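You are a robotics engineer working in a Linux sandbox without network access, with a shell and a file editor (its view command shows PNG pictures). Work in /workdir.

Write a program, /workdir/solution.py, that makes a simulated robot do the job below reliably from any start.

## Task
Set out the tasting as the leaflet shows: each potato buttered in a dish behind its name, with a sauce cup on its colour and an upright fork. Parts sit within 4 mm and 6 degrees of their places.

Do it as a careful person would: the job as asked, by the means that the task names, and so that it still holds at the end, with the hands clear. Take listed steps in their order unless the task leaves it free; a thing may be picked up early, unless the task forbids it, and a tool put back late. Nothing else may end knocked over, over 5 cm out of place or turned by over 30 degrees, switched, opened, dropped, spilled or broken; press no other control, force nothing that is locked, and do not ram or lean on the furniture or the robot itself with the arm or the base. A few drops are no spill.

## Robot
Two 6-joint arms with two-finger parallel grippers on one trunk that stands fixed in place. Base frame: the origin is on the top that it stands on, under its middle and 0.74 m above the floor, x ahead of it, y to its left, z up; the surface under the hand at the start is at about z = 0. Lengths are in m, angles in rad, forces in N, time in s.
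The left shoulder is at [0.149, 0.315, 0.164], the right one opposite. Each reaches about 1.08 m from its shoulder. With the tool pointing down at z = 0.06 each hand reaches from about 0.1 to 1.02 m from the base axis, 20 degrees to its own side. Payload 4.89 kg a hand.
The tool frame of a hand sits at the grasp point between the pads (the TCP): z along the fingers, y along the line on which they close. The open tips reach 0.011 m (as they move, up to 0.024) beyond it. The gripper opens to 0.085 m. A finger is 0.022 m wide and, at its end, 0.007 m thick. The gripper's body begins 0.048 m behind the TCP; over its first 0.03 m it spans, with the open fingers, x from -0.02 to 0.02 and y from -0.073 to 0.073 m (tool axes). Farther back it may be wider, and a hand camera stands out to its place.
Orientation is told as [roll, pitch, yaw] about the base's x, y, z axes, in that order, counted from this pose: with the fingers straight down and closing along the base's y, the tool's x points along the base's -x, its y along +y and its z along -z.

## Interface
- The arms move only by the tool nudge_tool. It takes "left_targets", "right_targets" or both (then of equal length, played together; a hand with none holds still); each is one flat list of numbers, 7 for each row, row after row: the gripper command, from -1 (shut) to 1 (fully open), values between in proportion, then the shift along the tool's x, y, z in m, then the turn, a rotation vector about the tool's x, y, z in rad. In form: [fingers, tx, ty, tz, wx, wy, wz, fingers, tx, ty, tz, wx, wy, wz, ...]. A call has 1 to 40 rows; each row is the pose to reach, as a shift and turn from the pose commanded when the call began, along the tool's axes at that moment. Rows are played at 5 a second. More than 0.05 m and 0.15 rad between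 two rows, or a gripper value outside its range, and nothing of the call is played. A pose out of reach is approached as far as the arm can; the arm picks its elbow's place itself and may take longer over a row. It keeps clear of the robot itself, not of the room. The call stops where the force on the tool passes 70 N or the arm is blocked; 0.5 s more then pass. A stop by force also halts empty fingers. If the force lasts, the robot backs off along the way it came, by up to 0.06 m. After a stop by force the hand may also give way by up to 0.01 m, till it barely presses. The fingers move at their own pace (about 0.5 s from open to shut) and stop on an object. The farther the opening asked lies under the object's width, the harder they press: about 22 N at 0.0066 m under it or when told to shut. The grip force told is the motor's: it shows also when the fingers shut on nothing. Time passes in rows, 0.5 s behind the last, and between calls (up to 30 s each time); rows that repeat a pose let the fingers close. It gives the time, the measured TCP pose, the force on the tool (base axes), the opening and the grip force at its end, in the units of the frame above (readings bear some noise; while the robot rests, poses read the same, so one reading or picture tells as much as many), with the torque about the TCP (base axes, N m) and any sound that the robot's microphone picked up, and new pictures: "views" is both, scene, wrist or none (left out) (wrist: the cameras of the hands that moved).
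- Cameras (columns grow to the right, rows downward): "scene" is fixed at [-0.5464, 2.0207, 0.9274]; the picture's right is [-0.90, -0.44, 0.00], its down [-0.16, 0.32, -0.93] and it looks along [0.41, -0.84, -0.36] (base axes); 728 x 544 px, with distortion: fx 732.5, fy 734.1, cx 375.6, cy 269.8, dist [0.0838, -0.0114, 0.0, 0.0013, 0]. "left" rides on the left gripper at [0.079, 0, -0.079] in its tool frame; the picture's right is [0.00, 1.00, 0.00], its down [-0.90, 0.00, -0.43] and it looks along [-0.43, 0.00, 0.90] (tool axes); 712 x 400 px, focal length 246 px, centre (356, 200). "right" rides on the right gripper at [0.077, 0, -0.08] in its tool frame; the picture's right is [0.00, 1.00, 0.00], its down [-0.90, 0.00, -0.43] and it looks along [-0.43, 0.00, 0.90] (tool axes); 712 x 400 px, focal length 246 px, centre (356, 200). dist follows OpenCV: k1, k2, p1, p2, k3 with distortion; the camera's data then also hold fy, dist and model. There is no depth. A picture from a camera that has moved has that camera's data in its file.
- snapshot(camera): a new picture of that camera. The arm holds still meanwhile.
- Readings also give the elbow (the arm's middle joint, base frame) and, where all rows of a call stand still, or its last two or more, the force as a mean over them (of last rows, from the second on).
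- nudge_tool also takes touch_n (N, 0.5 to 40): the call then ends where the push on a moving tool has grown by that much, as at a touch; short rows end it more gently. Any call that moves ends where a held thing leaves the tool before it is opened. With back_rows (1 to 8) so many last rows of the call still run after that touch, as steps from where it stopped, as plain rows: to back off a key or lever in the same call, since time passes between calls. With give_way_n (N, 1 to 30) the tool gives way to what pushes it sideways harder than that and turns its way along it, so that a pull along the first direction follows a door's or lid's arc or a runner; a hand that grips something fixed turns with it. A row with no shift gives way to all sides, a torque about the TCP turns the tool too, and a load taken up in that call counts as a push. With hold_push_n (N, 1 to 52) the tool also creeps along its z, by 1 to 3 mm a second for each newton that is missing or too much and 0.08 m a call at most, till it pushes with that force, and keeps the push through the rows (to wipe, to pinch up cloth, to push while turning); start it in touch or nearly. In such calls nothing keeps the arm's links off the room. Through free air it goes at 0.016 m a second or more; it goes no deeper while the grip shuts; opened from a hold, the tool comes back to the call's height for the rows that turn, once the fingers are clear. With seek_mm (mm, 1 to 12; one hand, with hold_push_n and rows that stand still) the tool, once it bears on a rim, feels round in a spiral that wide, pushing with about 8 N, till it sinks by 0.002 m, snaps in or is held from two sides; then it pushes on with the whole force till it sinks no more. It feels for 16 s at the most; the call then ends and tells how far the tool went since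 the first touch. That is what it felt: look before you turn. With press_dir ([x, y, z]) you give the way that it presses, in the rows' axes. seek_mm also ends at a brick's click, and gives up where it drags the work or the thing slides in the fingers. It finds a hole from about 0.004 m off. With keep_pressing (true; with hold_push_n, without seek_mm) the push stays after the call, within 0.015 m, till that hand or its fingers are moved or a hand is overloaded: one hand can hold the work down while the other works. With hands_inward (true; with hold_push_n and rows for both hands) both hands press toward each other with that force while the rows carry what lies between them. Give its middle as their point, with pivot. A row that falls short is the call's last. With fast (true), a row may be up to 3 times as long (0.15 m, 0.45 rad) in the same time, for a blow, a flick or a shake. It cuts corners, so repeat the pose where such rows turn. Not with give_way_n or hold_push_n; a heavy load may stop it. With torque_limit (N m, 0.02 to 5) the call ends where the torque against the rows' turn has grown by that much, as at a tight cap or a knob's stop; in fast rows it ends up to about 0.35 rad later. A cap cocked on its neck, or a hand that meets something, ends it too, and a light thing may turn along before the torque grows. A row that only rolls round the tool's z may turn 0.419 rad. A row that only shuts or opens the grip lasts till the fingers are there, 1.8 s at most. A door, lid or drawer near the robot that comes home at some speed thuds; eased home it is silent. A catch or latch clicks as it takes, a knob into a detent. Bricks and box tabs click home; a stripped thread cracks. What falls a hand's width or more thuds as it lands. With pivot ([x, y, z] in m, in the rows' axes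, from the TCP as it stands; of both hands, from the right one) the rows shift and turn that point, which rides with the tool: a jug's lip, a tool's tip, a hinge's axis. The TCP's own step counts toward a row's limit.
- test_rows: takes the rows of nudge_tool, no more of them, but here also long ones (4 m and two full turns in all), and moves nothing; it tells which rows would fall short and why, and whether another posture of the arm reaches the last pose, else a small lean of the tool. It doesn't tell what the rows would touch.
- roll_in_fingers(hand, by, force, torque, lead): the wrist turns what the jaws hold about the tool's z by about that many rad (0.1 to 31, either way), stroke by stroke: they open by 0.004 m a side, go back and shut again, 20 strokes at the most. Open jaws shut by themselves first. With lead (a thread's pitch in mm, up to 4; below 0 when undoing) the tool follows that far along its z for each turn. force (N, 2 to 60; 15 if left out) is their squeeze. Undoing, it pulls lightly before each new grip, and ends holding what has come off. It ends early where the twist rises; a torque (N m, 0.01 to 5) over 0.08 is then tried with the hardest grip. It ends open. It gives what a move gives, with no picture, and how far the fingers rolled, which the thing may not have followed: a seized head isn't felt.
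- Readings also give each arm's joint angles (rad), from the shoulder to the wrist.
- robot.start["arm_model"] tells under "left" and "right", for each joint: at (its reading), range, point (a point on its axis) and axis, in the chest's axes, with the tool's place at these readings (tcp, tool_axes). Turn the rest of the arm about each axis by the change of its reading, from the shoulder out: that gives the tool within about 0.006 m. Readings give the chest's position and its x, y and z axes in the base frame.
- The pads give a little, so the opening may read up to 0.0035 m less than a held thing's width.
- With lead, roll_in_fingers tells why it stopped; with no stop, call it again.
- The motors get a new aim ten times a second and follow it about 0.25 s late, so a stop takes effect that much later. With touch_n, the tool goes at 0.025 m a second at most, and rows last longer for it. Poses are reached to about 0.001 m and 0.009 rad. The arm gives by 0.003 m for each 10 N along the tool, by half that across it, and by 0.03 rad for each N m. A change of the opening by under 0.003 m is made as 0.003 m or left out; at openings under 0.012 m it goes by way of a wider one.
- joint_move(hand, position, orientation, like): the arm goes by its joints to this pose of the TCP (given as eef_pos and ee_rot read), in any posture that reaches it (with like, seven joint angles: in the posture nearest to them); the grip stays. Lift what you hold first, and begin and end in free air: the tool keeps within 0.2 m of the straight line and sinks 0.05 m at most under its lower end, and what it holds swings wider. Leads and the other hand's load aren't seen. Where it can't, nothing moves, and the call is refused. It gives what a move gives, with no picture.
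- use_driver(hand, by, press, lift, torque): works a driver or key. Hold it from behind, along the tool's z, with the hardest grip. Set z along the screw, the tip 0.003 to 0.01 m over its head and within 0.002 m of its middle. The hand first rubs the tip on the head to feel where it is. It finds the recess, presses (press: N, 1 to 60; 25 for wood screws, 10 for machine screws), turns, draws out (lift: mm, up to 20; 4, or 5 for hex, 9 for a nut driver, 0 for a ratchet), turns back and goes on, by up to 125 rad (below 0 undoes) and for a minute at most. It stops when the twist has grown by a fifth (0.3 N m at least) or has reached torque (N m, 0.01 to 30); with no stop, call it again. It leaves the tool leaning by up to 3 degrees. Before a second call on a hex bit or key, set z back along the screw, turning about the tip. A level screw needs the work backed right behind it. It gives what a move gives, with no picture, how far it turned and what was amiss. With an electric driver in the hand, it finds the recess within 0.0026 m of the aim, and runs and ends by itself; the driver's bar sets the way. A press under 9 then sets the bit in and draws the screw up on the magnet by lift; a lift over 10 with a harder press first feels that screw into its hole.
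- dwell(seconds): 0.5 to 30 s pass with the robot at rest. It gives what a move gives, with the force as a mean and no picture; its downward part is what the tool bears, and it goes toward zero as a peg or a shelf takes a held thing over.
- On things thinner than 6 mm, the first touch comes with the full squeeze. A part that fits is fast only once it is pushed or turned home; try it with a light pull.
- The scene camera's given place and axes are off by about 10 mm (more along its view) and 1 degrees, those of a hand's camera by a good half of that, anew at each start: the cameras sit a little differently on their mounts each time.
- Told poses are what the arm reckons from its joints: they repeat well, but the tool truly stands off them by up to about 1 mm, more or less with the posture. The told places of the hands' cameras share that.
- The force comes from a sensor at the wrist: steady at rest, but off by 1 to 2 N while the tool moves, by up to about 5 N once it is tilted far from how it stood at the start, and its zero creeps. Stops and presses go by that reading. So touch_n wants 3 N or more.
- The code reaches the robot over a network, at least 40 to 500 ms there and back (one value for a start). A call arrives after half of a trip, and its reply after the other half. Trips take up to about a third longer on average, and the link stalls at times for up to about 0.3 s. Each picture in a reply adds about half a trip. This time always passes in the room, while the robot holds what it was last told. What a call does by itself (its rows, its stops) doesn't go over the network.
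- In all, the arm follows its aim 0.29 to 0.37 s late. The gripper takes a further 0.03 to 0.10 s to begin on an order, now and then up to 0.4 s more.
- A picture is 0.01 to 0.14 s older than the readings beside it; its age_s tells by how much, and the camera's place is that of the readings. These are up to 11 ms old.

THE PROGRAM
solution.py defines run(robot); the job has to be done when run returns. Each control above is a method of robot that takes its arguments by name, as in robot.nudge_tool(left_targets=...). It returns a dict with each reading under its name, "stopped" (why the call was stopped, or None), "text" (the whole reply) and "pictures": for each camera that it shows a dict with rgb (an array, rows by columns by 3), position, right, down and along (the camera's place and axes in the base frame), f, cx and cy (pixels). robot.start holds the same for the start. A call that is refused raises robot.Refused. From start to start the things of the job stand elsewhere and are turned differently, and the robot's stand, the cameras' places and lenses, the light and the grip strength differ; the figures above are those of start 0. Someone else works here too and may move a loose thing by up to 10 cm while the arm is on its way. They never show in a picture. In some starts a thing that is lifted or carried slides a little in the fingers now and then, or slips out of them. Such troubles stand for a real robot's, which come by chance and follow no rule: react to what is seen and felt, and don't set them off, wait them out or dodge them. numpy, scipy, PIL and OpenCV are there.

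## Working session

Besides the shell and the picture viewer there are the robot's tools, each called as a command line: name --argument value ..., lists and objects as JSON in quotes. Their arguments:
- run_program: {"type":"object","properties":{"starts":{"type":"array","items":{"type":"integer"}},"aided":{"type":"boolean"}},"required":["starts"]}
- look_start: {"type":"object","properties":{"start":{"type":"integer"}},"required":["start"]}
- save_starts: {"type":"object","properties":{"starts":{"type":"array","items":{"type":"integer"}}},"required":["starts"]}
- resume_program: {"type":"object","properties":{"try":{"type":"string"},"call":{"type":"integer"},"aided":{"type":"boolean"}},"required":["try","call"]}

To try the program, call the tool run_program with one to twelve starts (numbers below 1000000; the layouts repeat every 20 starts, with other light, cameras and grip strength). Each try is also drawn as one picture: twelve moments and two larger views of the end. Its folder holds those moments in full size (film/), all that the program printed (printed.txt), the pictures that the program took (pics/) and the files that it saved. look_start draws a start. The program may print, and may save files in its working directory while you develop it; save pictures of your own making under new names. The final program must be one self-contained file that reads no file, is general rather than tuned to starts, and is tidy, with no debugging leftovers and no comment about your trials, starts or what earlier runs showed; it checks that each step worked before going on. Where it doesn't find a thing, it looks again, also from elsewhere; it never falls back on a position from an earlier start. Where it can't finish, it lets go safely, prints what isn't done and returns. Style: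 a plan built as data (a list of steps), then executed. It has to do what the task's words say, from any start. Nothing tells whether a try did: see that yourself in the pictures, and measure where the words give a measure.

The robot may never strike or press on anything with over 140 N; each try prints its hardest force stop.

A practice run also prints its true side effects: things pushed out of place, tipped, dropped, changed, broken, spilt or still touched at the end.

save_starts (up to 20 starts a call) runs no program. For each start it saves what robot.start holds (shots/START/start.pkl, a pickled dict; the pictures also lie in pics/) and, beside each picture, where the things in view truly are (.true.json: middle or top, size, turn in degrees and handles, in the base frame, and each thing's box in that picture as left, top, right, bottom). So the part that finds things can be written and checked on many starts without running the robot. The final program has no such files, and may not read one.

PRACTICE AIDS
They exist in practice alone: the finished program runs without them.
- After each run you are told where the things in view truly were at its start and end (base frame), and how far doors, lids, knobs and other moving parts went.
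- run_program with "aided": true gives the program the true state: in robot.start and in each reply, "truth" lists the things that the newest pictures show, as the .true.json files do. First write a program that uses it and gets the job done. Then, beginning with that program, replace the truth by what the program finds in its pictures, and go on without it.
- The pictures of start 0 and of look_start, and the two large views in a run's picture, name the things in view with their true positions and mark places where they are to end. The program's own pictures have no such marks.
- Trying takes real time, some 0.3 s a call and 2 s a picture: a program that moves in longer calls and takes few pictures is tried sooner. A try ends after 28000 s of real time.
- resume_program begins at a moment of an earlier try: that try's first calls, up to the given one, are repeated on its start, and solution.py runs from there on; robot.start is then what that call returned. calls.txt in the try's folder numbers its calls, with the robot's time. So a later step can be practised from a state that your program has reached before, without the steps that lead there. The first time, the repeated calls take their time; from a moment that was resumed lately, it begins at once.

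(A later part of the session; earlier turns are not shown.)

```bash
cd /workdir && ls && cat build.sh && wc -l src/*.py && cat src/a_geometry.py src/b_things.py
```

```text
__pycache__
build.sh
dev
notes.txt
pics
runs
shots
solution.py
src
start0
#!/bin/bash
# ./build.sh            -> clean program;  ./build.sh dev [extra files] -> with logging
cd /workdir; cat src/[a-z]_*.py > solution.py
if [ "$1" = dev ]; then shift; cat dev/tail.py "$@" >> solution.py; fi
python -m py_compile solution.py && wc -l solution.py
  169 src/a_geometry.py
  197 src/b_things.py
  341 src/c_vision.py
  120 src/d_arm.py
  251 src/e_world.py
   66 src/f_grasps.py
  316 src/g_job.py
   51 src/h_plan.py
 1511 total
"""Sets out the potato tasting: dishes, potatoes, butter, sauce cups and forks.

Both hand cameras are first calibrated on the board. Every part is then found by fitting
its shape to the edges in their pictures, carried to its place, and looked at again there.
Poses are 4 x 4 matrices. A thing's frame has its origin under its middle, z up and x along
its length; the board's x points from the names to the fork holes.
"""
import itertools
from dataclasses import dataclass, field
from functools import cached_property
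from operator import itemgetter

import cv2
import numpy as np
from scipy.optimize import least_squares
from scipy.spatial import ConvexHull
from scipy.spatial.transform import Rotation

# ---------------------------------------------------------------------------- poses


def frame(place=(0, 0, 0), turn=(0, 0, 0)):
    """The pose with this position and rotation vector."""
    pose = np.eye(4)
    pose[:3, :3] = cv2.Rodrigues(np.array(turn, float))[0]
    pose[:3, 3] = place
    return pose


def upright(x, y, z, yaw=0.0):
    return frame((x, y, z), (0, 0, yaw))


def shifted(pose, by):
    return frame(by) @ pose


def raised(pose, height):
    return shifted(pose, (0, 0, height))


def inverse(pose):
    return np.linalg.inv(pose)


def apply(pose, points):
    return np.asarray(points) @ pose[:3, :3].T + pose[:3, 3]


def turn_of(pose):
    return Rotation.from_matrix(pose[:3, :3]).as_rotvec()


def yaw_of(pose):
    return np.arctan2(pose[1, 0], pose[0, 0])


def lean_of(pose):
    return np.arccos(np.clip(pose[2, 2], -1, 1))


def apart(a, b):
    """The level distance between two poses."""
    return np.linalg.norm(a[:2, 3] - b[:2, 3])


def same_place(a, b):
    """Whether two poses differ by no more than two measurements of one thing may."""
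    return apart(a, b) < 0.004 and abs(yaw_of(inverse(a) @ b)) < 0.02


def wrapped(angle):
    return (angle + np.pi) % (2 * np.pi) - np.pi


def unit(vectors):
    return vectors / np.maximum(np.linalg.norm(vectors, axis=-1, keepdims=True), 1e-12)


def between(a, b, step, turn_step):
    """Evenly spaced poses on the straight way from a (left out) to b."""
    way, turn = b[:3, 3] - a[:3, 3], turn_of(inverse(a) @ b)
    count = int(max(np.linalg.norm(way) / step, np.linalg.norm(turn) / turn_step)) + 1
    return [shifted(a @ frame(turn=turn * k / count), way * k / count)
            for k in range(1, count + 1)]


def tool_pose(place, yaw=0.0, tilt=0.0):
    """Fingers down, then tilted about their closing line so that the camera rises."""
    return frame(place, (0, 0, yaw)) @ frame(turn=(0, np.pi + tilt, 0))


def heading_of(tool):
    return np.arctan2(-tool[0, 1], tool[1, 1])


def slope_of(tool):
    """The hand's tilt about its closing line."""
    return np.arctan2(tool[2, 0], -tool[2, 2])


# ---------------------------------------------------------------------------- shapes


def ring(half_x, half_y, z, power=2.0, count=48):
    """Points round a superellipse at height z."""
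    angle = np.linspace(0, 2 * np.pi, count, endpoint=False)
    cos, sin = np.cos(angle), np.sin(angle)
    radius = (abs(cos) ** power + abs(sin) ** power) ** (-1 / power)
    return np.c_[half_x * radius * cos, half_y * radius * sin, np.full(count, z)]


def box(xs, ys, zs):
    return np.array(list(itertools.product(xs, ys, zs)), float)


def along_polygon(corners, lengths, count):
    """Evenly spread points on a closed polygon, and the side that each lies on."""
    ends = np.cumsum(lengths)
    at = (np.arange(count) + 0.5) / count * ends[-1]
    side = np.searchsorted(ends, at)
    rest = ((ends[side] - at) / lengths[side])[:, None]
    return corners[side] * rest + np.roll(corners, -1, 0)[side] * (1 - rest), side


class Solid:
    """A convex body. `rim` is the sharp edge round its top; `spikes` stand out of it."""

    def __init__(self, *points, rim=None, spikes=()):
        self.points = np.vstack(points)
        self.rim, self.spikes = rim, spikes
        self.low, self.high = self.points.min(0), self.points.max(0)
        self.middle = (self.low + self.high) / 2
        self.faces = np.unique(ConvexHull(self.points).equations.round(5), axis=0)

    def distance(self, points):
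        """About how far the nearest of these points is outside; below zero inside."""
        rough = np.maximum(self.low - points, points - self.high).max(1)
        near = points[rough < 0.02]
        if not len(near):
            return rough.min()
        return (near @ self.faces[:, :3].T + self.faces[:, 3]).max(1).min()

    def outline(self, view, pose, count):
        """Points of the body on its outline in the picture, and the outward normals there."""
        pixels = view.project(apply(pose, self.points))
        hull = cv2.convexHull(pixels.astype(np.float32), returnPoints=False)[:, 0]
        return self._trace(self.points[hull], pixels[hull], count)

    def edges(self, view, pose, count):
        """The outline, that of the spikes, and that part of the rim which shows inside it."""
        points, normals = self.outline(view, pose, count)
        edges = [(points, normals)] + [s.outline(view, pose, count // 4) for s in self.spikes]
        if self.rim is not None and apply(inverse(pose), view.eye)[2] > self.rim[0, 2]:
            rim, across = self._trace(self.rim, view.project(apply(pose, self.rim)), count)
            offsets = view.project(apply(pose, rim))[:, None] - view.project(apply(pose, points))
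            inside = (offsets * normals).sum(2).max(1) < -2.5
            edges.append((rim[inside], across[inside]))
        return tuple(np.vstack(part) for part in zip(*edges))

    @staticmethod
    def _trace(corners, pixels, count):
        sides = np.roll(pixels, -1, 0) - pixels
        points, side = along_polygon(corners, np.linalg.norm(sides, axis=1) + 1e-9, count)
        normals = unit(sides[side] @ [[0, -1], [1, 0]])
        outward = np.sign(((pixels[side] - pixels.mean(0)) * normals).sum())
        return points, normals * outward


def spindle(*sections, count=32):
    """Rings round the z axis, each given by its radius and height."""
    return [ring(radius, radius, z, count=count) for radius, z in sections]


def potato_body(levels, count):
    heights = np.sin(np.linspace(-1.35, 1.35, levels))
    girths = (1 - abs(heights) ** 2.8) ** (1 / 2.8)
    return Solid(*[ring(0.0378 * girth, 0.0216 * girth, 0.0175 + 0.018 * height, 2.7, count)
                   for height, girth in zip(heights, girths)])


def fork_body(*foot):
    tine = np.vstack([box((-0.0009, 0.0009), (-0.0009, 0.0009), (0.071, 0.089)), (0, 0, 0.095)])
    return Solid(*spindle(*foot, (0.0061, 0.049), (0.0055, 0.05), count=16),
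                 spikes=[Solid(tine + (0, y, 0)) for y in (-0.005, 0, 0.005)])


# ---------------------------------------------------------------------------- the kit

# Hue from and to (degrees), and saturation from and to, under white light.
COLOURS = {
    "white": (0, 360, -1.0, 0.25),
    "orange": (12, 38, 0.28, 2.0),
    "green": (70, 150, 0.2, 2.0),
    "pink": (310, 348, 0.3, 2.0),
    "russet": (14, 32, 0.28, 2.0),
    "red": (-15, 9, 0.3, 2.0),
    "gold": (37, 58, 0.4, 2.0),
    "purple": (250, 305, 0.3, 2.0),
    "yellow": (38, 68, 0.2, 0.8),
    "brown": (-5, 30, 0.25, 2.0),
}

# The board, from its left column to its right one.
COLUMNS = (0.126, 0.042, -0.042, -0.126)
NAMES = ("russet", "red", "gold", "purple")
SAUCES = ("orange", "white", "green", "pink")
BOARD_TOP, PAN_FLOOR = 0.024, 0.004
HOLE_X, HOLE_RADIUS = 0.097, 0.0063
SPOT_X, SPOT_Z, SPOT_RADIUS, WELL_RADIUS = -0.060, 0.0163, 0.016, 0.0195

TABLE = Solid(box((-1, 1), (-1.5, 1.5), (-0.2, 0)))
BOARD = Solid(box((-0.116, 0.116), (-0.1735, 0.1735), (0, BOARD_TOP)))
RACK = Solid(box((-0.018, 0.018), (-0.09, 0.09), (0, 0.024)))
# The room that the leaflet may take up, leaning back from the board's far edge.
LEAFLET = Solid(box((0.1175, 0.4), (-0.33, 0.25), [0]), box((0.235, 0.4), (-0.33, 0.25), [0.225]))


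@dataclass(frozen=True, eq=False)
class Kind:
    name: str
    body: Solid              # what shows of it while it stands
    bulk: Solid              # what the hand has to keep off
    symmetry: int            # so many turns about its axis look alike
    width: float             # the opening at which the pads begin to touch its sides
    soft: bool
    grip_z: float            # where the pads take it
    free_z: float            # how low the fingertips may go beside it
    seat_x: float
    seat_z: float
    lane_x: float            # it is carried across the board along this line
    other_pinch: tuple = ()  # place and width for the pads where its sides are blocked
    hold: tuple = (0, 0.15)  # the best yaw and tilt for the hand
    lying: Solid = None      # what shows of it when it has fallen over, if it can
    sure: float = 0.5        # the agreement at which pictures show it where it is expected

    @property
    def round(self):
        return self.symmetry > 4


DISH_RIM = ring(0.0486, 0.0288, 0.0164, 3.0)
DISH_BODY = Solid(DISH_RIM, ring(0.042, 0.024, 0, 3.0), rim=DISH_RIM)
BUTTER_RIM = box((-0.0083, 0.0083), (-0.0083, 0.0083), [0.0165])[[0, 1, 3, 2]]
BUTTER_BODY = Solid(BUTTER_RIM, BUTTER_RIM * [1, 1, 0], rim=BUTTER_RIM)
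CUP_RIM = ring(0.0208, 0.0208, 0.0338)
CUP_BODY = Solid(CUP_RIM, ring(0.0173, 0.0173, 0), rim=CUP_RIM)
# The gold potato's outline lies a little askew to its cut.
GOLD_BODY = Solid(apply(upright(0, 0, 0, 0.033), potato_body(13, 36).points))
FORK_BULK = Solid(*spindle((0.0065, 0), (0.0065, 0.095), count=8))

DISH = Kind("dish", DISH_BODY, DISH_BODY, symmetry=2, width=0.0576, soft=False,
            grip_z=0.0164, free_z=0.009, seat_x=0.025, seat_z=0.020, lane_x=0.025,
            other_pinch=(frame((0, 0.0273, 0.015), (-0.28, 0, 0)), 0.003))
POTATO = Kind("potato", potato_body(13, 36), potato_body(7, 16), symmetry=2, width=0.0434,
              soft=True, grip_z=0.02, free_z=0.0138, seat_x=0.025, seat_z=0.0245, lane_x=-0.08,
              other_pinch=(upright(0, 0, 0.02, np.pi / 2), 0.076))
BUTTER = Kind("butter cube", BUTTER_BODY, BUTTER_BODY, symmetry=4, width=0.0172, soft=True,
              grip_z=0.013, free_z=0.008, seat_x=0.025, seat_z=0.053, lane_x=-0.097)
CUP = Kind("sauce cup", CUP_BODY, CUP_BODY, symmetry=12, width=0.0411, soft=True, grip_z=0.03,
           free_z=0.015, seat_x=SPOT_X, seat_z=0.016, lane_x=SPOT_X, lying=CUP_BODY)
FORK = Kind("fork", fork_body((0.0062, 0.015)), FORK_BULK, symmetry=2, width=0.012, soft=False,
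            grip_z=0.04, free_z=0.023, seat_x=HOLE_X, seat_z=0.008, lane_x=0.045,
            hold=(np.pi / 2, 0.75), lying=fork_body((0.0045, 0), (0.006, 0.002)), sure=0.34)


@dataclass(frozen=True)
class Seat:
    """A place on the board."""
    kind: Kind
    column: int

    @property
    def colour(self):
        return {DISH: "white", POTATO: NAMES[self.column], BUTTER: "yellow",
                CUP: SAUCES[self.column], FORK: "brown"}[self.kind]

    @property
    def support(self):
        """The seat that has to be filled first, if any."""
        under = {POTATO: DISH, BUTTER: POTATO}.get(self.kind)
        return under and Seat(under, self.column)

    def pose(self, board):
        return board @ frame((self.kind.seat_x, COLUMNS[self.column], self.kind.seat_z))

    def __str__(self):
        return f"the {self.kind.name} at {NAMES[self.column].upper()}"


@dataclass(eq=False)
class Thing:
    kind: Kind
    colour: str
    pose: np.ndarray = None     # where it was last
    lost: bool = True           # it is not known to be there
    seat: Seat = None           # the place that it has been chosen for
    blocked: list = field(default_factory=list)     # grasps on which the hand met something

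    def body(self, pose):
        if self.kind.lying and lean_of(pose) > 0.6:
            return self.kind.lying
        return GOLD_BODY if self.colour == "gold" else self.kind.body

    @property
    def middle(self):
        return apply(self.pose, self.kind.bulk.middle)

    @property
    def points(self):
        return apply(self.pose, self.kind.bulk.points)

    def __str__(self):
        return f"the {self.colour} {self.kind.name}"


# ---------------------------------------------------------------------------- the hand

WIDE_OPEN = 0.085
PAD_HALF_WIDTH = 0.011
TO_WRIST = 0.242
CAMERA_PLACE = np.array([0.079, 0, -0.079])
LINE_OF_SIGHT = np.array([-0.3, 0, 0.954])


def tip_length(opening):
    """How far the fingertips reach beyond the TCP; they swing forward as they close."""
    return np.sqrt(0.057 ** 2 - (opening / 2 - 0.0055) ** 2) - 0.0324


def finger_pieces(opening):
    """The fingers as convex pieces in the tool frame, each given by eight corners."""
    tip, pad = tip_length(opening), opening / 2
    sections = [(PAD_HALF_WIDTH, pad, pad + 0.007, tip),
                (PAD_HALF_WIDTH, pad, pad + 0.015, tip - 0.038),
                (0.018, pad, pad + 0.024, tip - 0.044),
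                (0.02, pad - 0.004, pad + 0.036, tip - 0.06),
                (0.02, 0.0, 0.073, -0.085)]
    cuts = [box((-x, x), (inner, outer), [z]) for x, inner, outer, z in sections]
    finger = [np.vstack(pair) for pair in zip(cuts, cuts[1:])]
    return finger + [piece * [1, -1, 1] for piece in finger]


def filled(corners, count=6):
    """A grid of points through a piece with eight corners."""
    share = np.c_[np.linspace(1, 0, count), np.linspace(0, 1, count)]
    return np.kron(np.kron(share, share), share) @ corners


HAND_BACK = np.vstack([
    filled(box((-0.02, 0.02), (-0.03, 0.03), (-0.078, -0.048))),
    filled(box((-0.02, 0.02), (-0.035, 0.035), (-0.03, 0.015)) + CAMERA_PLACE),
    *spindle(*[(0.04 if z > -0.15 else 0.05, z) for z in np.arange(-0.08, -0.3, -0.015)],
             count=20)])


def hand_points(opening):
    """Points all over the fingers, palm, camera and wrist, in the tool frame."""
    return np.vstack([HAND_BACK, *map(filled, finger_pieces(opening))])


def gaze(point, yaw, tilt, distance):
    """The tool pose from which the camera sees this point clear of the fingers."""
    return tool_pose(point, yaw, tilt) @ frame(-CAMERA_PLACE - LINE_OF_SIGHT * distance)
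```

```bash
cd /workdir && cat src/c_vision.py src/d_arm.py
```

```text
# ---------------------------------------------------------------------------- pictures

DIRECTIONS = 12


def sample(image, pixels):
    """The image's values at these places, of any array shape; zero outside."""
    grid = pixels.reshape(len(pixels), -1, 2).astype(np.float32)
    values = cv2.remap(image, grid, None, cv2.INTER_LINEAR)
    return values.reshape(pixels.shape[:-1] + image.shape[2:])


def direction_index(normals):
    angle = np.arctan2(normals[:, 1], normals[:, 0])
    return np.round(angle / np.pi * DIRECTIONS).astype(int) % DIRECTIONS


@dataclass
class Camera:
    """What is learnt about a hand's camera: how it sits on its mount, and its white."""
    mount: np.ndarray = field(default_factory=frame)
    white: np.ndarray = field(default_factory=lambda: np.ones(3))


class View:
    """One picture of a hand's camera."""

    def __init__(self, picture, camera, tool, opening, origin):
        self.rgb = np.asarray(picture["rgb"], np.float32) / 255
        self.camera, self.tool, self.opening = camera, tool, opening
        self.focal = picture["f"]
        self.centre = np.array([picture["cx"], picture["cy"]]) - 0.5
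        axes = np.array([picture["right"], picture["down"], picture["along"]]).T
        self.told = origin @ frame(picture["position"], Rotation.from_matrix(axes).as_rotvec())
        self.likenesses = {}

    @property
    def pose(self):
        return self.told @ self.camera.mount

    @property
    def eye(self):
        return self.pose[:3, 3]

    def project(self, points):
        pose = self.pose
        local = (points - pose[:3, 3]) @ pose[:3, :3]
        return local[..., :2] / np.maximum(local[..., 2:], 0.005) * self.focal + self.centre

    def on_level(self, pixel, z):
        """Where the ray through a pixel meets the level z."""
        ray = self.pose[:3, :3] @ np.r_[(pixel - self.centre) / self.focal, 1]
        return self.eye + ray * (z - self.eye[2]) / ray[2]

    def mask(self, bodies, grow=0):
        """One where any of these convex point sets shows, grown by some pixels."""
        mask = np.zeros(self.rgb.shape[:2], np.float32)
        for points in bodies:
            hull = cv2.convexHull(self.project(points).round().astype(np.int32))
            cv2.fillConvexPoly(mask, hull, 1.0)
        return cv2.dilate(mask, np.ones((2 * grow + 1,) * 2, np.uint8))

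    def free(self, covers=()):
        """One where neither the fingers nor these bodies are in the way."""
        hand = [apply(self.tool, piece) for piece in finger_pieces(self.opening)]
        free = 1 - self.mask(hand + list(covers), grow=3)
        free[:3] = free[-3:] = free[:, :3] = free[:, -3:] = 0
        return free

    def likeness(self, colour):
        """How well each pixel fits a named colour, from 0 to 1."""
        if colour not in self.likenesses:
            balanced = cv2.GaussianBlur(self.rgb, (0, 0), 1.0) / self.camera.white
            hue, saturation, value = cv2.split(
                cv2.cvtColor(balanced.astype(np.float32), cv2.COLOR_RGB2HSV))
            first, last, least, most = COLOURS[colour]
            off = abs((hue - (first + last) / 2 + 180) % 360 - 180) - (last - first) / 2
            pale = np.maximum(least - saturation, saturation - most)
            self.likenesses[colour] = (np.clip(1 - off / 6, 0, 1) * np.clip(1 - pale / 0.1, 0, 1)
                                       * np.clip(value / 0.06, 0, 1))
        return self.likenesses[colour]

    @cached_property
    def slopes(self):
        """The colour's change to the right and downward, without that of soft shading."""
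        lab = cv2.cvtColor(self.rgb, cv2.COLOR_RGB2Lab)
        sharp = cv2.GaussianBlur(lab, (0, 0), 0.8) - cv2.GaussianBlur(lab, (0, 0), 5.0)
        return (cv2.Sobel(sharp, -1, 1, 0, scale=1 / 8), cv2.Sobel(sharp, -1, 0, 1, scale=1 / 8))

    @cached_property
    def grain(self):
        return max(float(np.median(np.linalg.norm(self.slopes[0], axis=2))), 0.15)

    def edge_strength(self, right, down, normal_x, normal_y):
        """How much more these slopes run along the normal than across it, in grains."""
        along = np.linalg.norm(right * normal_x + down * normal_y, axis=-1)
        across = np.linalg.norm(down * normal_x - right * normal_y, axis=-1)
        return np.maximum(along - 1.5 * across, 0) / self.grain

    @cached_property
    def edge_maps(self):
        """For each direction, how surely an edge runs that way near each pixel."""
        maps = []
        for angle in np.arange(DIRECTIONS) * np.pi / DIRECTIONS:
            strength = self.edge_strength(*self.slopes, float(np.cos(angle)), float(np.sin(angle)))
            sure = cv2.GaussianBlur(sureness(strength), (0, 0), 0.8)
            maps.append(cv2.dilate(sure, np.ones((3, 3), np.uint8)))
        return np.array(maps)

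    def nearest_edges(self, pixels, normals, reach):
        """Along each normal: how far off the best edge within reach is, and how sure it is."""
        steps = np.arange(-reach - 0.5, reach + 0.75, 0.5)
        sideways = (normals @ [[0, 1], [-1, 0]])[:, None, None] * np.array([[-1.2], [0], [1.2]])
        grid = (pixels[:, None] + normals[:, None] * steps[:, None])[:, :, None] + sideways
        right, down = (sample(slope, grid).mean(2) for slope in self.slopes)
        normal_x, normal_y = normals.T[:, :, None, None]
        slope = np.linalg.norm(right * normal_x + down * normal_y, axis=2)
        before, here, after = slope[:, :-2], slope[:, 1:-1], slope[:, 2:]
        peaks = (here >= before) & (here > after)
        strength = self.edge_strength(right, down, normal_x, normal_y)[:, 1:-1] * peaks
        best = (np.sqrt(strength) * np.exp(-(steps[1:-1] / reach) ** 2)).argmax(1)
        pick = np.arange(len(pixels)), best
        bend = np.minimum((before - 2 * here + after)[pick], -1e-6)
        offsets = steps[1:-1][best] + np.clip(0.25 * (before - after)[pick] / bend, -0.25, 0.25)
        return offsets, sureness(strength[pick])


def sureness(strength):
    return strength ** 2 / (strength ** 2 + 2.0)


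# ---------------------------------------------------------------------------- fitting


def align(trace, spreads, reaches):
    """Finds the parameters that lay a model's edges on those in the pictures.

    trace(parameters) yields, for each picture, the view, the edge points' normals and a
    function that gives their pixels for any parameters. The parameters are expected to lie
    about `spreads` from zero; `reaches` is how far each round looks, in pixels.
    """
    spreads = np.asarray(spreads, float)
    scaled = np.zeros(len(spreads))
    for reach in reaches:
        now = scaled * spreads
        slopes, offsets, weights = [], [], []
        for view, normals, pixels_at in trace(now):
            if len(normals):
                pixels = pixels_at(now)
                offset, sure = view.nearest_edges(pixels, normals, reach)
                slopes.append(np.array([((pixels_at(now + nudge) - pixels) * normals).sum(1)
                                        for nudge in np.diag(spreads) / 100]).T * 100)
                offsets.append(offset)
                weights.append(sure)
        if not slopes:
            break
        slopes, offsets, weights = (np.concatenate(v) for v in (slopes, offsets, weights))
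        change = np.zeros(len(spreads))
        for tolerance in reach * np.array([1, 0.5, 0.3, 0.25]):
            trust = weights / (1 + ((offsets - slopes @ change) / tolerance) ** 2) ** 2
            weighted = slopes.T * trust
            change = np.linalg.solve(weighted @ slopes + np.eye(len(spreads)),
                                     weighted @ offsets - scaled)
        scaled += change
    return scaled * spreads


def fit(body, pose, sights, spreads, axes=None, reaches=(5, 4, 3, 2, 2)):
    """Refines a body's pose in (view, free mask) pairs: three shifts, then three turns."""
    pivot = frame(apply(pose, body.middle), (0, 0, 0) if axes is None else turn_of(axes))
    local = inverse(pivot) @ pose

    def moved(change):
        return pivot @ frame(change[:3], change[3:]) @ local

    def trace(change):
        for view, free in sights:
            points, normals = body.edges(view, moved(change), 80)
            seen = sample(free, view.project(apply(moved(change), points))) > 0.99
            yield view, normals[seen], lambda c: view.project(apply(moved(c), points[seen]))

    return moved(align(trace, spreads, reaches))


def skin_points(body, view, pose, count):
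    """Points of the body that show just inside its outline."""
    return apply(pose, body.middle + (body.outline(view, pose, count)[0] - body.middle) * 0.85)


def showing(body, pose, view, free):
    """The share of the body's outline that is in plain view."""
    return sample(free, view.project(apply(pose, body.outline(view, pose, 40)[0]))).mean()


def agreement(body, colour, pose, view, free):
    """How well a picture bears out a body of this colour at this pose, from 0 to 1."""
    points, normals = body.edges(view, pose, 80)
    pixels = view.project(apply(pose, points))
    seen = sample(free, pixels) > 0.99
    if seen.mean() < 0.25:
        return 0.0
    offsets, sure = view.nearest_edges(pixels[seen], normals[seen], 2.5)
    edges = np.mean(sure * np.exp(-(offsets / 1.5) ** 2))
    skin = view.project(skin_points(body, view, pose, 40))
    tint = np.average(sample(view.likeness(colour), skin), weights=sample(free, skin) + 1e-6)
    return float(edges * min(1.0, tint / 0.6) * min(1.0, 0.6 + 0.6 * seen.mean()))


def lookup(image, pixels, *layer):
    columns = np.clip(pixels[..., 0].round().astype(int), 0, image.shape[-1] - 1)
    rows = np.clip(pixels[..., 1].round().astype(int), 0, image.shape[-2] - 1)
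    return image[(*layer, rows, columns)]


TILE = 0.03
SHIFTS = box(*[np.linspace(-TILE / 2, TILE / 2, 17)] * 2, [0])


def slide(body, colour, guess, view, free):
    """Slides a guessed pose over the tile round it; gives the best score and its pose."""
    points, normals = body.edges(view, guess, 32)
    pixels = view.project(apply(guess, points) + SHIFTS[:, None])
    seen = lookup(free, pixels)
    edges = (lookup(view.edge_maps, pixels, direction_index(normals)) * seen).sum(1)
    skin = view.project(skin_points(body, view, guess, 12) + SHIFTS[:, None])
    bare = lookup(free, skin)
    tint = (lookup(view.likeness(colour), skin) * bare).sum(1) / (bare.sum(1) + 0.5)
    scores = edges / np.maximum(seen.sum(1), 0.75 * len(points)) * np.minimum(1, tint / 0.6)
    return scores.max(), shifted(guess, SHIFTS[scores.argmax()])


def white_of(views):
    """The colour in which grey things, such as the pans and the leaflet, appear."""
    pixels = np.vstack([view.rgb[::3, ::3].reshape(-1, 3) for view in views])
    pixels = pixels[(pixels.max(1) > 0.3) & (pixels.max(1) < 0.92)]
    tints = pixels / pixels.max(1, keepdims=True)
    return np.median(tints[tints.min(1) >= np.quantile(tints.min(1), 0.75)], axis=0)


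# ---------------------------------------------------------------------------- the board


def spot_middles(view, colour):
    """The middles, in pixels, of patches that could be the board's spot of this colour."""
    patches = (view.likeness(colour) > 0.5).astype(np.uint8)
    _, _, stats, middles = cv2.connectedComponentsWithStats(
        cv2.morphologyEx(patches, cv2.MORPH_OPEN, np.ones((3, 3), np.uint8)))
    for area, middle in zip(stats[1:, cv2.CC_STAT_AREA], middles[1:]):
        spot = view.project(view.on_level(middle, SPOT_Z) + ring(SPOT_RADIUS, SPOT_RADIUS, 0))
        if area > 60 and 0.5 * area < cv2.contourArea(spot.astype(np.float32)) < 2 * area:
            yield middle


def board_marks(view, board, free):
    """Points on the edges of the board's holes and spots that show, with their normals."""
    eye = apply(inverse(board), view.eye)
    points, tangents = [], []
    for y in COLUMNS:
        hole = ring(HOLE_RADIUS, HOLE_RADIUS, BOARD_TOP, count=20)
        spot = ring(SPOT_RADIUS, SPOT_RADIUS, SPOT_Z, count=28)
        sight = eye - [SPOT_X, y, 0] - spot
        at_top = spot + sight * (BOARD_TOP - SPOT_Z) / sight[:, 2:]
        spot = spot[np.linalg.norm(at_top[:, :2], axis=1) < WELL_RADIUS - 0.001]
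        for x, circle in ((HOLE_X, hole), (SPOT_X, spot)):
            points.append(circle + [x, y, 0])
            tangents.append(np.cross([0, 0, 0.01], circle))
    points, tangents = np.vstack(points), np.vstack(tangents)
    pixels = view.project(apply(board, points))
    normals = unit((view.project(apply(board, points + tangents)) - pixels) @ [[0, 1], [-1, 0]])
    seen = sample(free, pixels) > 0.99
    return points[seen], normals[seen]


def board_agreement(view, board, free):
    """How well a picture bears out the board's pose; None where too little of it shows."""
    points, normals = board_marks(view, board, free)
    if len(points) < 12:
        return None
    offsets, sure = view.nearest_edges(view.project(apply(board, points)), normals, 3)
    return float(np.mean(sure * np.exp(-(offsets / 2) ** 2)))


def fit_board(board, sights, spreads, reaches):
    """Refines the board's pose; six more spreads also refine the camera's mount."""
    camera = sights[0][0].camera
    mount = camera.mount

    def moved(change):
        if len(change) > 6:
            camera.mount = mount @ frame(change[6:9], change[9:])
        return board @ frame(change[:3], change[3:6])

    def trace(change):
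        for view, free in sights:
            points, normals = board_marks(view, moved(change), free)
            yield view, normals, lambda c: view.project(apply(moved(c), points))

    return moved(align(trace, spreads, reaches))


def spot_board(view, free):
    """The board as it appears in one picture, found by its green and pink spots, or None."""
    green_y, pink_y = (COLUMNS[SAUCES.index(colour)] for colour in ("green", "pink"))
    best, best_score = None, 0.5
    for pixels in itertools.product(spot_middles(view, "green"), spot_middles(view, "pink")):
        green, pink = (view.on_level(pixel, SPOT_Z) for pixel in pixels)
        scale = (green_y - pink_y) / np.linalg.norm(green - pink)
        if not 0.8 < scale < 1.25:
            continue
        yaw = np.arctan2(pink[0] - green[0], green[1] - pink[1])
        for size, turn in itertools.product((scale, 1.0), (0, -0.04, 0.04)):
            guess = (upright(*(view.eye + (green - view.eye) * size), yaw + turn)
                     @ frame((-SPOT_X, -green_y, -SPOT_Z)))
            board = fit_board(guess, [(view, free)], [0.01] * 3 + [0.02, 0.02, 0.05],
                              (8, 6, 4, 3, 2))
            score = board_agreement(view, board, free) or 0
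            if score > best_score:
                best, best_score = board, score
    return best


def calibrate(views, boards):
    """Sets the camera's mount so that the board, as each view shows it, lies in one place."""
    camera = views[0].camera
    corners = box((SPOT_X, HOLE_X), (COLUMNS[0], COLUMNS[-1]), [BOARD_TOP])
    seen = [view.project(apply(board, corners)) for view, board in zip(views, boards)]

    def misfit(values):
        camera.mount = frame(values[3:6], values[6:])
        points = apply(upright(*values[:2], 0, values[2]), corners)
        return np.r_[np.ravel([view.project(points) for view in views]) - np.ravel(seen),
                     values[3:] / 0.02]

    start = np.r_[boards[0][:2, 3], yaw_of(boards[0]), np.zeros(6)]
    values = least_squares(misfit, start, loss="soft_l1", x_scale=0.01).x
    camera.mount = frame(values[3:6], values[6:])
    spreads = [0.005, 0.005, 0, 0, 0, 0.02] + [0.005] * 3 + [0.02] * 3
    return fit_board(upright(*values[:2], 0, values[2]),
                     [(view, view.free()) for view in views], spreads, (4, 3, 2, 2, 2))


# ---------------------------------------------------------------------------- the arms

ROWS_PER_CALL, ROWS_PER_SECOND = 40, 5
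GENTLE_SQUEEZE = 2.1


class Trouble(Exception):
    """A step did not go as it should."""


class Hopeless(Trouble):
    """Another try would not help."""


class Arm:
    def __init__(self, robot, side):
        self.robot, self.side = robot, side
        self.base = np.array(robot.start["arm_model"][side]["point"][0][:2])
        self.camera = Camera()
        self.origin = frame()   # makes this arm's reckoning agree with the other's
        self.asked = WIDE_OPEN
        self.read(robot.start)

    def read(self, reply):
        turn = Rotation.from_euler("xyz", reply[f"{self.side}_ee_rot"]).as_rotvec()
        self.tool = self.origin @ frame(reply[f"{self.side}_eef_pos"], turn) @ tool_pose((0, 0, 0))
        self.opening = reply[f"{self.side}_opening"]
        self.squeeze = reply[f"{self.side}_grasp_force"]
        self.stopped = reply["stopped"]

    def correct(self, by):
        self.origin, self.tool = by @ self.origin, by @ self.tool

    def targets(self, steps):
        fingers = np.clip(2 * self.asked / WIDE_OPEN - 1, -1, 1)
        rows = [np.r_[fingers, step[:3, 3], turn_of(step)] for step in steps]
        return {f"{self.side}_targets": np.ravel(rows).tolist()}

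    def nudge(self, steps, **options):
        try:
            self.read(self.robot.nudge_tool(**self.targets(steps), **options))
        except self.robot.Refused as refusal:
            raise Trouble(f"a move was refused: {refusal}") from refusal

    def advance(self, *way, speed=0.2, **options):
        """Goes through these poses in straight lines; tells whether it got to the last."""
        poses = [pose for a, b in zip((self.tool, *way), way)
                 for pose in between(a, b, speed / ROWS_PER_SECOND, 0.13)] + [way[-1]]
        for first in range(0, len(poses), ROWS_PER_CALL):
            batch = poses[first:first + ROWS_PER_CALL]
            self.nudge(inverse(self.tool) @ batch, **options)
            miss = inverse(self.tool) @ batch[-1]
            if self.stopped or np.linalg.norm(np.r_[miss[:3, 3], 0.1 * turn_of(miss)]) > 0.008:
                return False
        return True

    def move(self, *way, **options):
        if not self.advance(*way, **options):
            raise Trouble(f"the {self.side} arm did not get there: {self.stopped or 'fell short'}")

    def feel_to(self, pose, speed, touch):
        """Goes toward a pose till it touches something; gives the height that is left."""
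        self.advance(pose, speed=speed, touch_n=touch)
        return self.tool[2, 3] - pose[2, 3]

    def suits(self, tool):
        """Whether the wrist keeps off the arm's own base and off the table at this pose."""
        wrist = apply(tool, (0, 0, -TO_WRIST))
        outward = wrist[:2] - self.base
        droop = 0.1 * np.sin(np.arctan2(tool[:2, 2] @ unit(outward), -tool[2, 2]))
        return np.linalg.norm(outward) > 0.255 and wrist[2] - max(droop, 0) > 0.11

    def unwound(self, stations):
        """These poses, with one more in each wide turn to lead the wrist the right way round."""
        facing = -0.6 * np.sign(self.base[1])
        poses = stations[:1]
        for a, b in zip(stations, stations[1:]):
            turn = wrapped(heading_of(b) - facing) - wrapped(heading_of(a) - facing)
            if abs(turn) > 2.5:
                poses.append(upright(*(a + b)[:3, 3] / 2, turn / 2) @ frame(turn=turn_of(a)))
            poses.append(b)
        return poses

    def reaches(self, *way):
        try:
            reply = self.robot.test_rows(**self.targets(inverse(self.tool) @ way))
        except self.robot.Refused:
            return False
        return "fall short" not in reply["text"]

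    def set_fingers(self, opening):
        self.asked = min(opening, WIDE_OPEN)
        self.nudge([frame()])

    def clamp(self, width):
        """Shuts the fingers on a rigid thing, from close by so that it is not struck."""
        self.set_fingers(width + 0.003)
        self.set_fingers(width - 0.006)

    def pinch(self, width):
        """Takes a soft thing with the jaws' shortest stroke, from just clear of it."""
        for clear in width + 0.0011 - 0.0003 * np.arange(10):
            if self.opening < clear + 0.003:
                self.set_fingers(clear + 0.0035)
            self.set_fingers(clear)
            before = self.opening
            for stroke in (0.0021, 0.0026):
                if self.opening > before - 0.0008 and self.squeeze < GENTLE_SQUEEZE / 2:
                    self.set_fingers(before - stroke)
            if self.squeeze >= GENTLE_SQUEEZE:
                return

    def holds(self, width):
        return self.squeeze > 0.6 and abs(self.opening - width) < 0.005

    def look(self):
        picture = self.robot.snapshot(camera=self.side)["pictures"][self.side]
        return View(picture, self.camera, self.tool, self.opening, self.origin)
```

```bash
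cd /workdir && cat src/e_world.py src/f_grasps.py
```

```text
# ---------------------------------------------------------------------------- what is where

SURE = 0.5


def turned_near(pose, yaw, symmetry):
    """Of the poses that look alike, the one whose yaw is nearest to this one."""
    period = 2 * np.pi / symmetry
    return pose @ upright(0, 0, 0, period * np.round((yaw - yaw_of(pose)) / period))


class World:
    def __init__(self, seats):
        self.things = [Thing(seat.kind, seat.colour) for seat in seats]
        self.board = None
        self.fixtures = {TABLE: frame()}

    def others(self, thing=None):
        return [other for other in self.things if other is not thing and not other.lost]

    def on_board(self, point):
        return bool(np.all(abs(apply(inverse(self.board), point)[:2]) < BOARD.high[:2]))

    def misplacement(self, thing):
        """How far a thing is from its seat, in metres and in radians."""
        off = inverse(thing.seat.pose(self.board)) @ thing.pose
        spin = 0 if thing.kind.round else yaw_of(turned_near(off, 0, thing.kind.symmetry))
        middle = thing.kind.body.middle
        return np.linalg.norm(apply(off, middle) - middle), np.hypot(spin, lean_of(off))

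    def seated(self, thing):
        if thing.lost or thing.seat is None:
            return False
        distance, angle = self.misplacement(thing)
        return distance < 0.003 and angle < np.radians(4.5)

    def filled(self, seat):
        return any(thing.seat == seat and self.seated(thing) for thing in self.things)

    def move_board(self, board):
        """Takes the board to be at a new pose, with all that is on it."""
        for thing in self.others():
            if self.on_board(thing.middle):
                thing.pose = board @ inverse(self.board) @ thing.pose
        self.board = self.fixtures[BOARD] = board
        self.fixtures.setdefault(LEAFLET, board)

    def align_forks(self):
        """The forks in the rack face across it, and mark its line."""
        forks = [thing for thing in self.others() if thing.kind is FORK
                 and lean_of(thing.pose) < 0.2 and not self.on_board(thing.middle)]
        if len(forks) > 1:
            places = np.array([fork.pose[:2, 3] for fork in forks])
            slopes = [(b[0] - a[0]) / (a[1] - b[1]) for a, b in itertools.combinations(places, 2)]
            yaw = np.arctan(np.median(slopes))
            for fork, place in zip(forks, places):
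                fork.pose = upright(*place, FORK.seat_z, yaw)
            if len(forks) == len(COLUMNS):
                self.fixtures[RACK] = upright(*places.mean(0), 0, yaw)

    # ------------------------------------------------------------------------ keeping clear

    def gap(self, points, ignore=()):
        """How near these points come to anything."""
        obstacles = list(self.fixtures.items()) + [
            (thing.kind.bulk, thing.pose) for thing in self.others() if thing not in ignore]
        return min(solid.distance(apply(inverse(pose), points)) for solid, pose in obstacles)

    def route(self, stations, points, ignore=()):
        """Tool poses that lead by these stations, each leg high enough for the points."""
        way = []
        for ends in zip(stations, stations[1:]):
            lowest = max(end[2, 3] for end in ends)
            for z in np.arange(lowest, max(lowest, 0.3) + 0.001, 0.01):
                start, end = (raised(end, z - end[2, 3]) for end in ends)
                if all(self.gap(apply(pose, points), ignore) > 0.012
                       for pose in between(start, end, 0.015, 0.1)):
                    break
            way += [start, end]
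        return way + [stations[-1]]

    # ------------------------------------------------------------------------ seeing

    def sights(self, thing, middle, views):
        """Each view, with the part of it in which nothing hides a thing at this place."""
        def nearer(view):
            return [other.points for other in self.others(thing)
                    if np.linalg.norm(other.middle - view.eye) < np.linalg.norm(middle - view.eye)]

        return [(view, view.free(nearer(view))) for view in views]

    def refined(self, thing, pose, sights, spreads, axes=None):
        """The pose fitted to the pictures, and how well the best two of them bear it out."""
        body = thing.body(pose)
        pose = fit(body, pose, sights, spreads, axes)
        scores = sorted(agreement(body, thing.colour, pose, *sight) for sight in sights)
        return np.mean(scores[-2:]), pose

    def track(self, thing, views):
        """Looks for a thing close to where it was, and notes whether it is there."""
        sights = self.sights(thing, thing.middle, views)
        body = thing.body(thing.pose)
        spins_unseen = thing.kind in (CUP, FORK) and lean_of(thing.pose) < 0.6
        spreads = [0.003, 0.003, 0, 0, 0, 0 if spins_unseen else 0.08]
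        guesses = [thing.pose] + [slide(body, thing.colour, thing.pose, *sight)[1]
                                  for sight in sights]
        fits = [self.refined(thing, guess, sights, spreads) for guess in guesses]
        score, pose = max(fits, key=lambda item: item[0] - 15 * apart(item[1], thing.pose))
        thing.lost = bool(score < thing.kind.sure or apart(pose, thing.pose) > 0.008)
        if not thing.lost:
            thing.pose = pose
        return not thing.lost

    def bare(self, view):
        """The part of a picture in which neither the fingers nor any known thing shows."""
        return view.free([thing.points for thing in self.others()])

    def board_seems_moved(self, view):
        """Whether this picture shows the board's holes and spots off their places."""
        free = self.bare(view)
        board = fit_board(self.board, [(view, free)], [0.0005, 0.0005, 0, 0, 0, 0.002], (3, 2))
        score = board_agreement(view, board, free)
        return score is not None and score < 0.4

    def follow_board(self, views):
        """Where these pictures show the board's outline elsewhere, takes it to be there."""
        sights = [(view, self.bare(view)) for view in views]

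        def score(board):
            return np.mean([agreement(BOARD, "brown", board, *sight) for sight in sights])

        if score(self.board) > SURE:
            return
        steps = np.arange(-0.09, 0.1, TILE)
        guesses = [slide(BOARD, "brown", self.board @ upright(x, y, 0, yaw), *sight)
                   for x, y, yaw in box(steps, steps, np.arange(-0.3, 0.3, 0.02))
                   for sight in sights]
        guesses.sort(key=itemgetter(0), reverse=True)
        board = max((fit(BOARD, guess, sights, [0.003, 0.003, 0, 0, 0, 0.015])
                     for _, guess in guesses[:24]), key=score)
        if score(board) > max(SURE, score(self.board) + 0.2):
            self.move_board(board)
            self.move_board(fit_board(board, [(view, self.bare(view)) for view in views],
                                      [0.001, 0.001, 0, 0, 0, 0.005], (3, 2)))

    def in_plain_view(self, thing, views):
        """Whether these pictures show the thing's place well enough to miss it there."""
        good = sum(showing(thing.body(thing.pose), thing.pose, view, free) > 0.7
                   and unit(view.eye - thing.middle)[2] > 0.7
                   for view, free in self.sights(thing, thing.middle, views))
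        return good >= min(2, len(views))

    def review(self, things, views):
        """Checks those of these things whose places the pictures show; gives the missed ones."""
        return [thing for thing in things
                if self.in_plain_view(thing, views) and not self.track(thing, views)]

    def levels(self, thing, x, y):
        """The heights at which a thing may have come to rest near a place."""
        yield BOARD_TOP if self.on_board((x, y, 0)) else PAN_FLOOR
        if thing.pose is not None and thing.kind in (BUTTER, FORK):
            yield from {round(other.points[:, 2].max() - 0.005, 3) for other in self.others(thing)
                        if other.kind in (POTATO, CUP)
                        and np.linalg.norm(other.middle[:2] - (x, y)) < 0.045}

    def standing_poses(self, thing, x, y, z):
        """How a thing may stand at a place; one not yet seen lies roughly along its pan."""
        kind = thing.kind
        if kind is FORK:
            holder = self.board if z > PAN_FLOOR else self.fixtures.get(RACK, self.board)
            return [upright(x, y, FORK.seat_z, yaw_of(holder))]
        half_turn = 0.31 if thing.pose is None else np.pi / kind.symmetry
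        yaws = [0] if kind.round else np.arange(-half_turn, half_turn, 0.12)
        return [upright(x, y, z, yaw) for yaw in yaws]

    @staticmethod
    def fallen_poses(thing, x, y, z):
        body = thing.kind.lying
        fallen = frame(turn=(0, np.pi / 2 - (0.1 if thing.kind is CUP else 0), 0))
        along, lowest = apply(fallen, body.middle)[0], apply(fallen, body.points)[:, 2].min()
        return [upright(x, y, z, yaw) @ shifted(fallen, (-along, 0, -lowest))
                for yaw in np.arange(-np.pi, np.pi, 0.12)]

    def guesses(self, thing, view, place, poses):
        """For each tile round a place, that of the poses there which fits this picture best."""
        steps = np.arange(-0.21, 0.22, TILE)
        tiles = np.array([(x, y, z) for x, y, _ in box(place[0] + steps, place[1] + steps, [0])
                          for z in self.levels(thing, x, y)])
        for z in np.unique(tiles[:, 2]):
            waist = z + 0.6 * min(thing.kind.bulk.high[2], thing.kind.width)
            free = view.free([other.points for other in self.others(thing)
                              if other.points[:, 2].max() > waist])
            tinted = cv2.dilate(cv2.blur(view.likeness(thing.colour) * free, (5, 5)),
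                                np.ones((61, 61), np.uint8))
            level = tiles[tiles[:, 2] == z]
            for tile in level[sample(tinted, view.project(level + (0, 0, 0.02))) > 0.6]:
                yield max((slide(thing.body(guess), thing.colour, guess, view, free)
                           for guess in poses(thing, *tile)), key=itemgetter(0))

    def settled(self, thing, guess, views):
        """A guess fitted to all the pictures: level, unless they show it leaning."""
        sights = self.sights(thing, apply(guess, thing.kind.bulk.middle), views)
        if thing.pose is None:
            return self.refined(thing, guess, sights, [0.004, 0.004, 0.0005, 0, 0, 0.1])
        if thing.kind is FORK and lean_of(guess) < 0.6:
            return self.refined(thing, guess, sights, [0.004, 0.004, 0, 0, 0, 0])
        level = self.refined(thing, guess, sights, [0.004, 0.004, 0.003, 0, 0, 0.1])
        leaning = self.refined(thing, level[1], sights, [0.004, 0.004, 0.003, 0.1, 0.1, 0.1])
        tipped = lean_of(inverse(level[1]) @ leaning[1]) > 0.07 and leaning[0] > level[0] + 0.03
        return leaning if tipped else level

    def candidates(self, thing, views, place, poses):
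        """Poses within reach of a place at which the pictures show such a thing, with scores."""
        guesses = [guess for view in views for guess in self.guesses(thing, view, place, poses)]
        guesses.sort(key=itemgetter(0), reverse=True)
        return [self.settled(thing, pose, views) for score, pose in guesses[:24] if score > 0.3]

    def has_room(self, kind, pose):
        """Whether nothing known is where the upper core of such a thing would be."""
        core = apply(pose, kind.bulk.middle + (kind.bulk.points - kind.bulk.middle) * 0.6)
        core[:, 2] = np.maximum(core[:, 2], core[:, 2].mean() + 0.002)
        return all(other.kind.bulk.distance(apply(inverse(other.pose), [*core, core.mean(0)])) > 0
                   for other in self.others() if (other.kind, kind) != (DISH, BUTTER))

    def claim(self, wanted, offers):
        """Gives the offered poses, the surest first, to the lost things of their sorts."""
        offers.sort(key=lambda offer: -offer[0] + 0.2 * (offer[2] == (CUP, "white")))
        for score, pose, (kind, colour) in offers:
            missing = [thing for thing in wanted
                       if thing.lost and (thing.kind, thing.colour) == (kind, colour)]
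            stands = lean_of(pose) < 0.6
            needed = min(kind.sure + 0.1, SURE) if stands else SURE + 0.1
            if missing and score > needed and self.has_room(kind, pose):
                thing = min(missing, key=lambda t: 0 if t.pose is None else apart(t.pose, pose))
                thing.pose = turned_near(pose, 0, kind.symmetry) if stands else pose
                thing.lost = False

    def recognise(self, wanted, views, place):
        """Checks the known things, and looks for the wanted ones and all that were lost here."""
        if self.on_board(place):
            self.follow_board(views)
        self.review(self.others(), views)
        wanted = wanted + [thing for thing in self.things if thing.pose is not None
                           and np.linalg.norm(thing.middle - place) < 0.25]
        may_lie = [thing for thing in wanted if thing.kind.lying and thing.pose is not None]
        for things, poses in ((wanted, self.standing_poses), (may_lie, self.fallen_poses)):
            alike = {(thing.kind, thing.colour): thing for thing in things if thing.lost}
            self.claim(things, [(*offer, sort) for sort, thing in alike.items()
                                for offer in self.candidates(thing, views, place, poses)])


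# ---------------------------------------------------------------------------- grasps

TILTS = np.arange(-0.45, 1.4, 0.15)
RELEASE = 0.006
# How much wider than the thing the fingers open, how far they keep off others, and the cost.
LEEWAYS = ((0.016, 0.004, 0.0), (0.009, 0.002, 0.2), (0.005, 0.001, 0.6), (0.004, -0.001, 3.0))


@dataclass
class Grasp:
    cost: float
    hold: np.ndarray    # the tool in the thing's frame
    spin: np.ndarray    # the thing in its seat's frame, once it is put down
    width: float
    opening: float      # of the fingers on their way down
    margin: float       # that they keep from other things

    def resembles(self, other):
        return (self.opening == other.opening and abs(self.hold[:3, 1] @ other.hold[:3, 1]) > 0.8
                and apart(self.hold, other.hold) < 0.02)


def headroom(kind):
    """From how far above its grasp the hand comes down to such a thing."""
    return np.clip(kind.bulk.high[2], 0.06, 0.09)


def bite(room, tilt):
    """How far the pads may reach past their contact, with so much room under it."""
    return min(0.019, (room - PAD_HALF_WIDTH * abs(np.sin(tilt))) / max(np.cos(tilt), 0.1))


def pinches(kind):
    """Where the pads may close on a thing of this kind, with the width there and a cost."""
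    places = [(frame((0, 0, kind.grip_z)), kind.width, 0.0)]
    if kind.other_pinch:
        places.append((*kind.other_pinch, 1.0))
    sides = 24 if kind is FORK else kind.symmetry
    for (place, width, cost), side in itertools.product(places, range(sides)):
        yield upright(0, 0, 0, side * 2 * np.pi / sides) @ place, width, cost


def grasps(thing):
    """The ways to take a thing so that it can be put into its seat, the best first."""
    kind = thing.kind
    best_yaw, best_tilt = kind.hold
    found = []
    for (place, width, pinch_cost), tilt in itertools.product(pinches(kind), TILTS):
        hold = place @ tool_pose((0, 0, 0), 0, tilt)
        tool = thing.pose @ hold
        if abs(tool[2, 1]) > 0.5 or not -0.5 < slope_of(tool) < 1.4:
            continue
        room = tool[2, 3] - thing.points[:, 2].min() - 0.002
        depth = min(bite(place[2, 3] - kind.free_z, tilt), bite(room, slope_of(tool)))
        hold = hold @ frame((0, 0, depth - tip_length(width)))
        heading = heading_of(tool)
        for spin in np.arange(kind.symmetry) * 2 * np.pi / kind.symmetry:
            cost = (pinch_cost + abs(tilt - best_tilt) + 3 * abs(abs(tool[2, 1]) - abs(hold[2, 1]))
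                    + 0.4 * abs(wrapped(yaw_of(place) + spin - best_yaw))
                    + 0.3 * abs(wrapped(heading - best_yaw)) + 200 * max(0.0, 0.002 - depth))
            found += [Grasp(cost + extra, hold, upright(0, 0, 0, spin), width,
                            min(width + slack, WIDE_OPEN), margin)
                      for slack, margin, extra in LEEWAYS]
    return sorted(found, key=lambda grasp: grasp.cost + sum(map(grasp.resembles, thing.blocked)))
```

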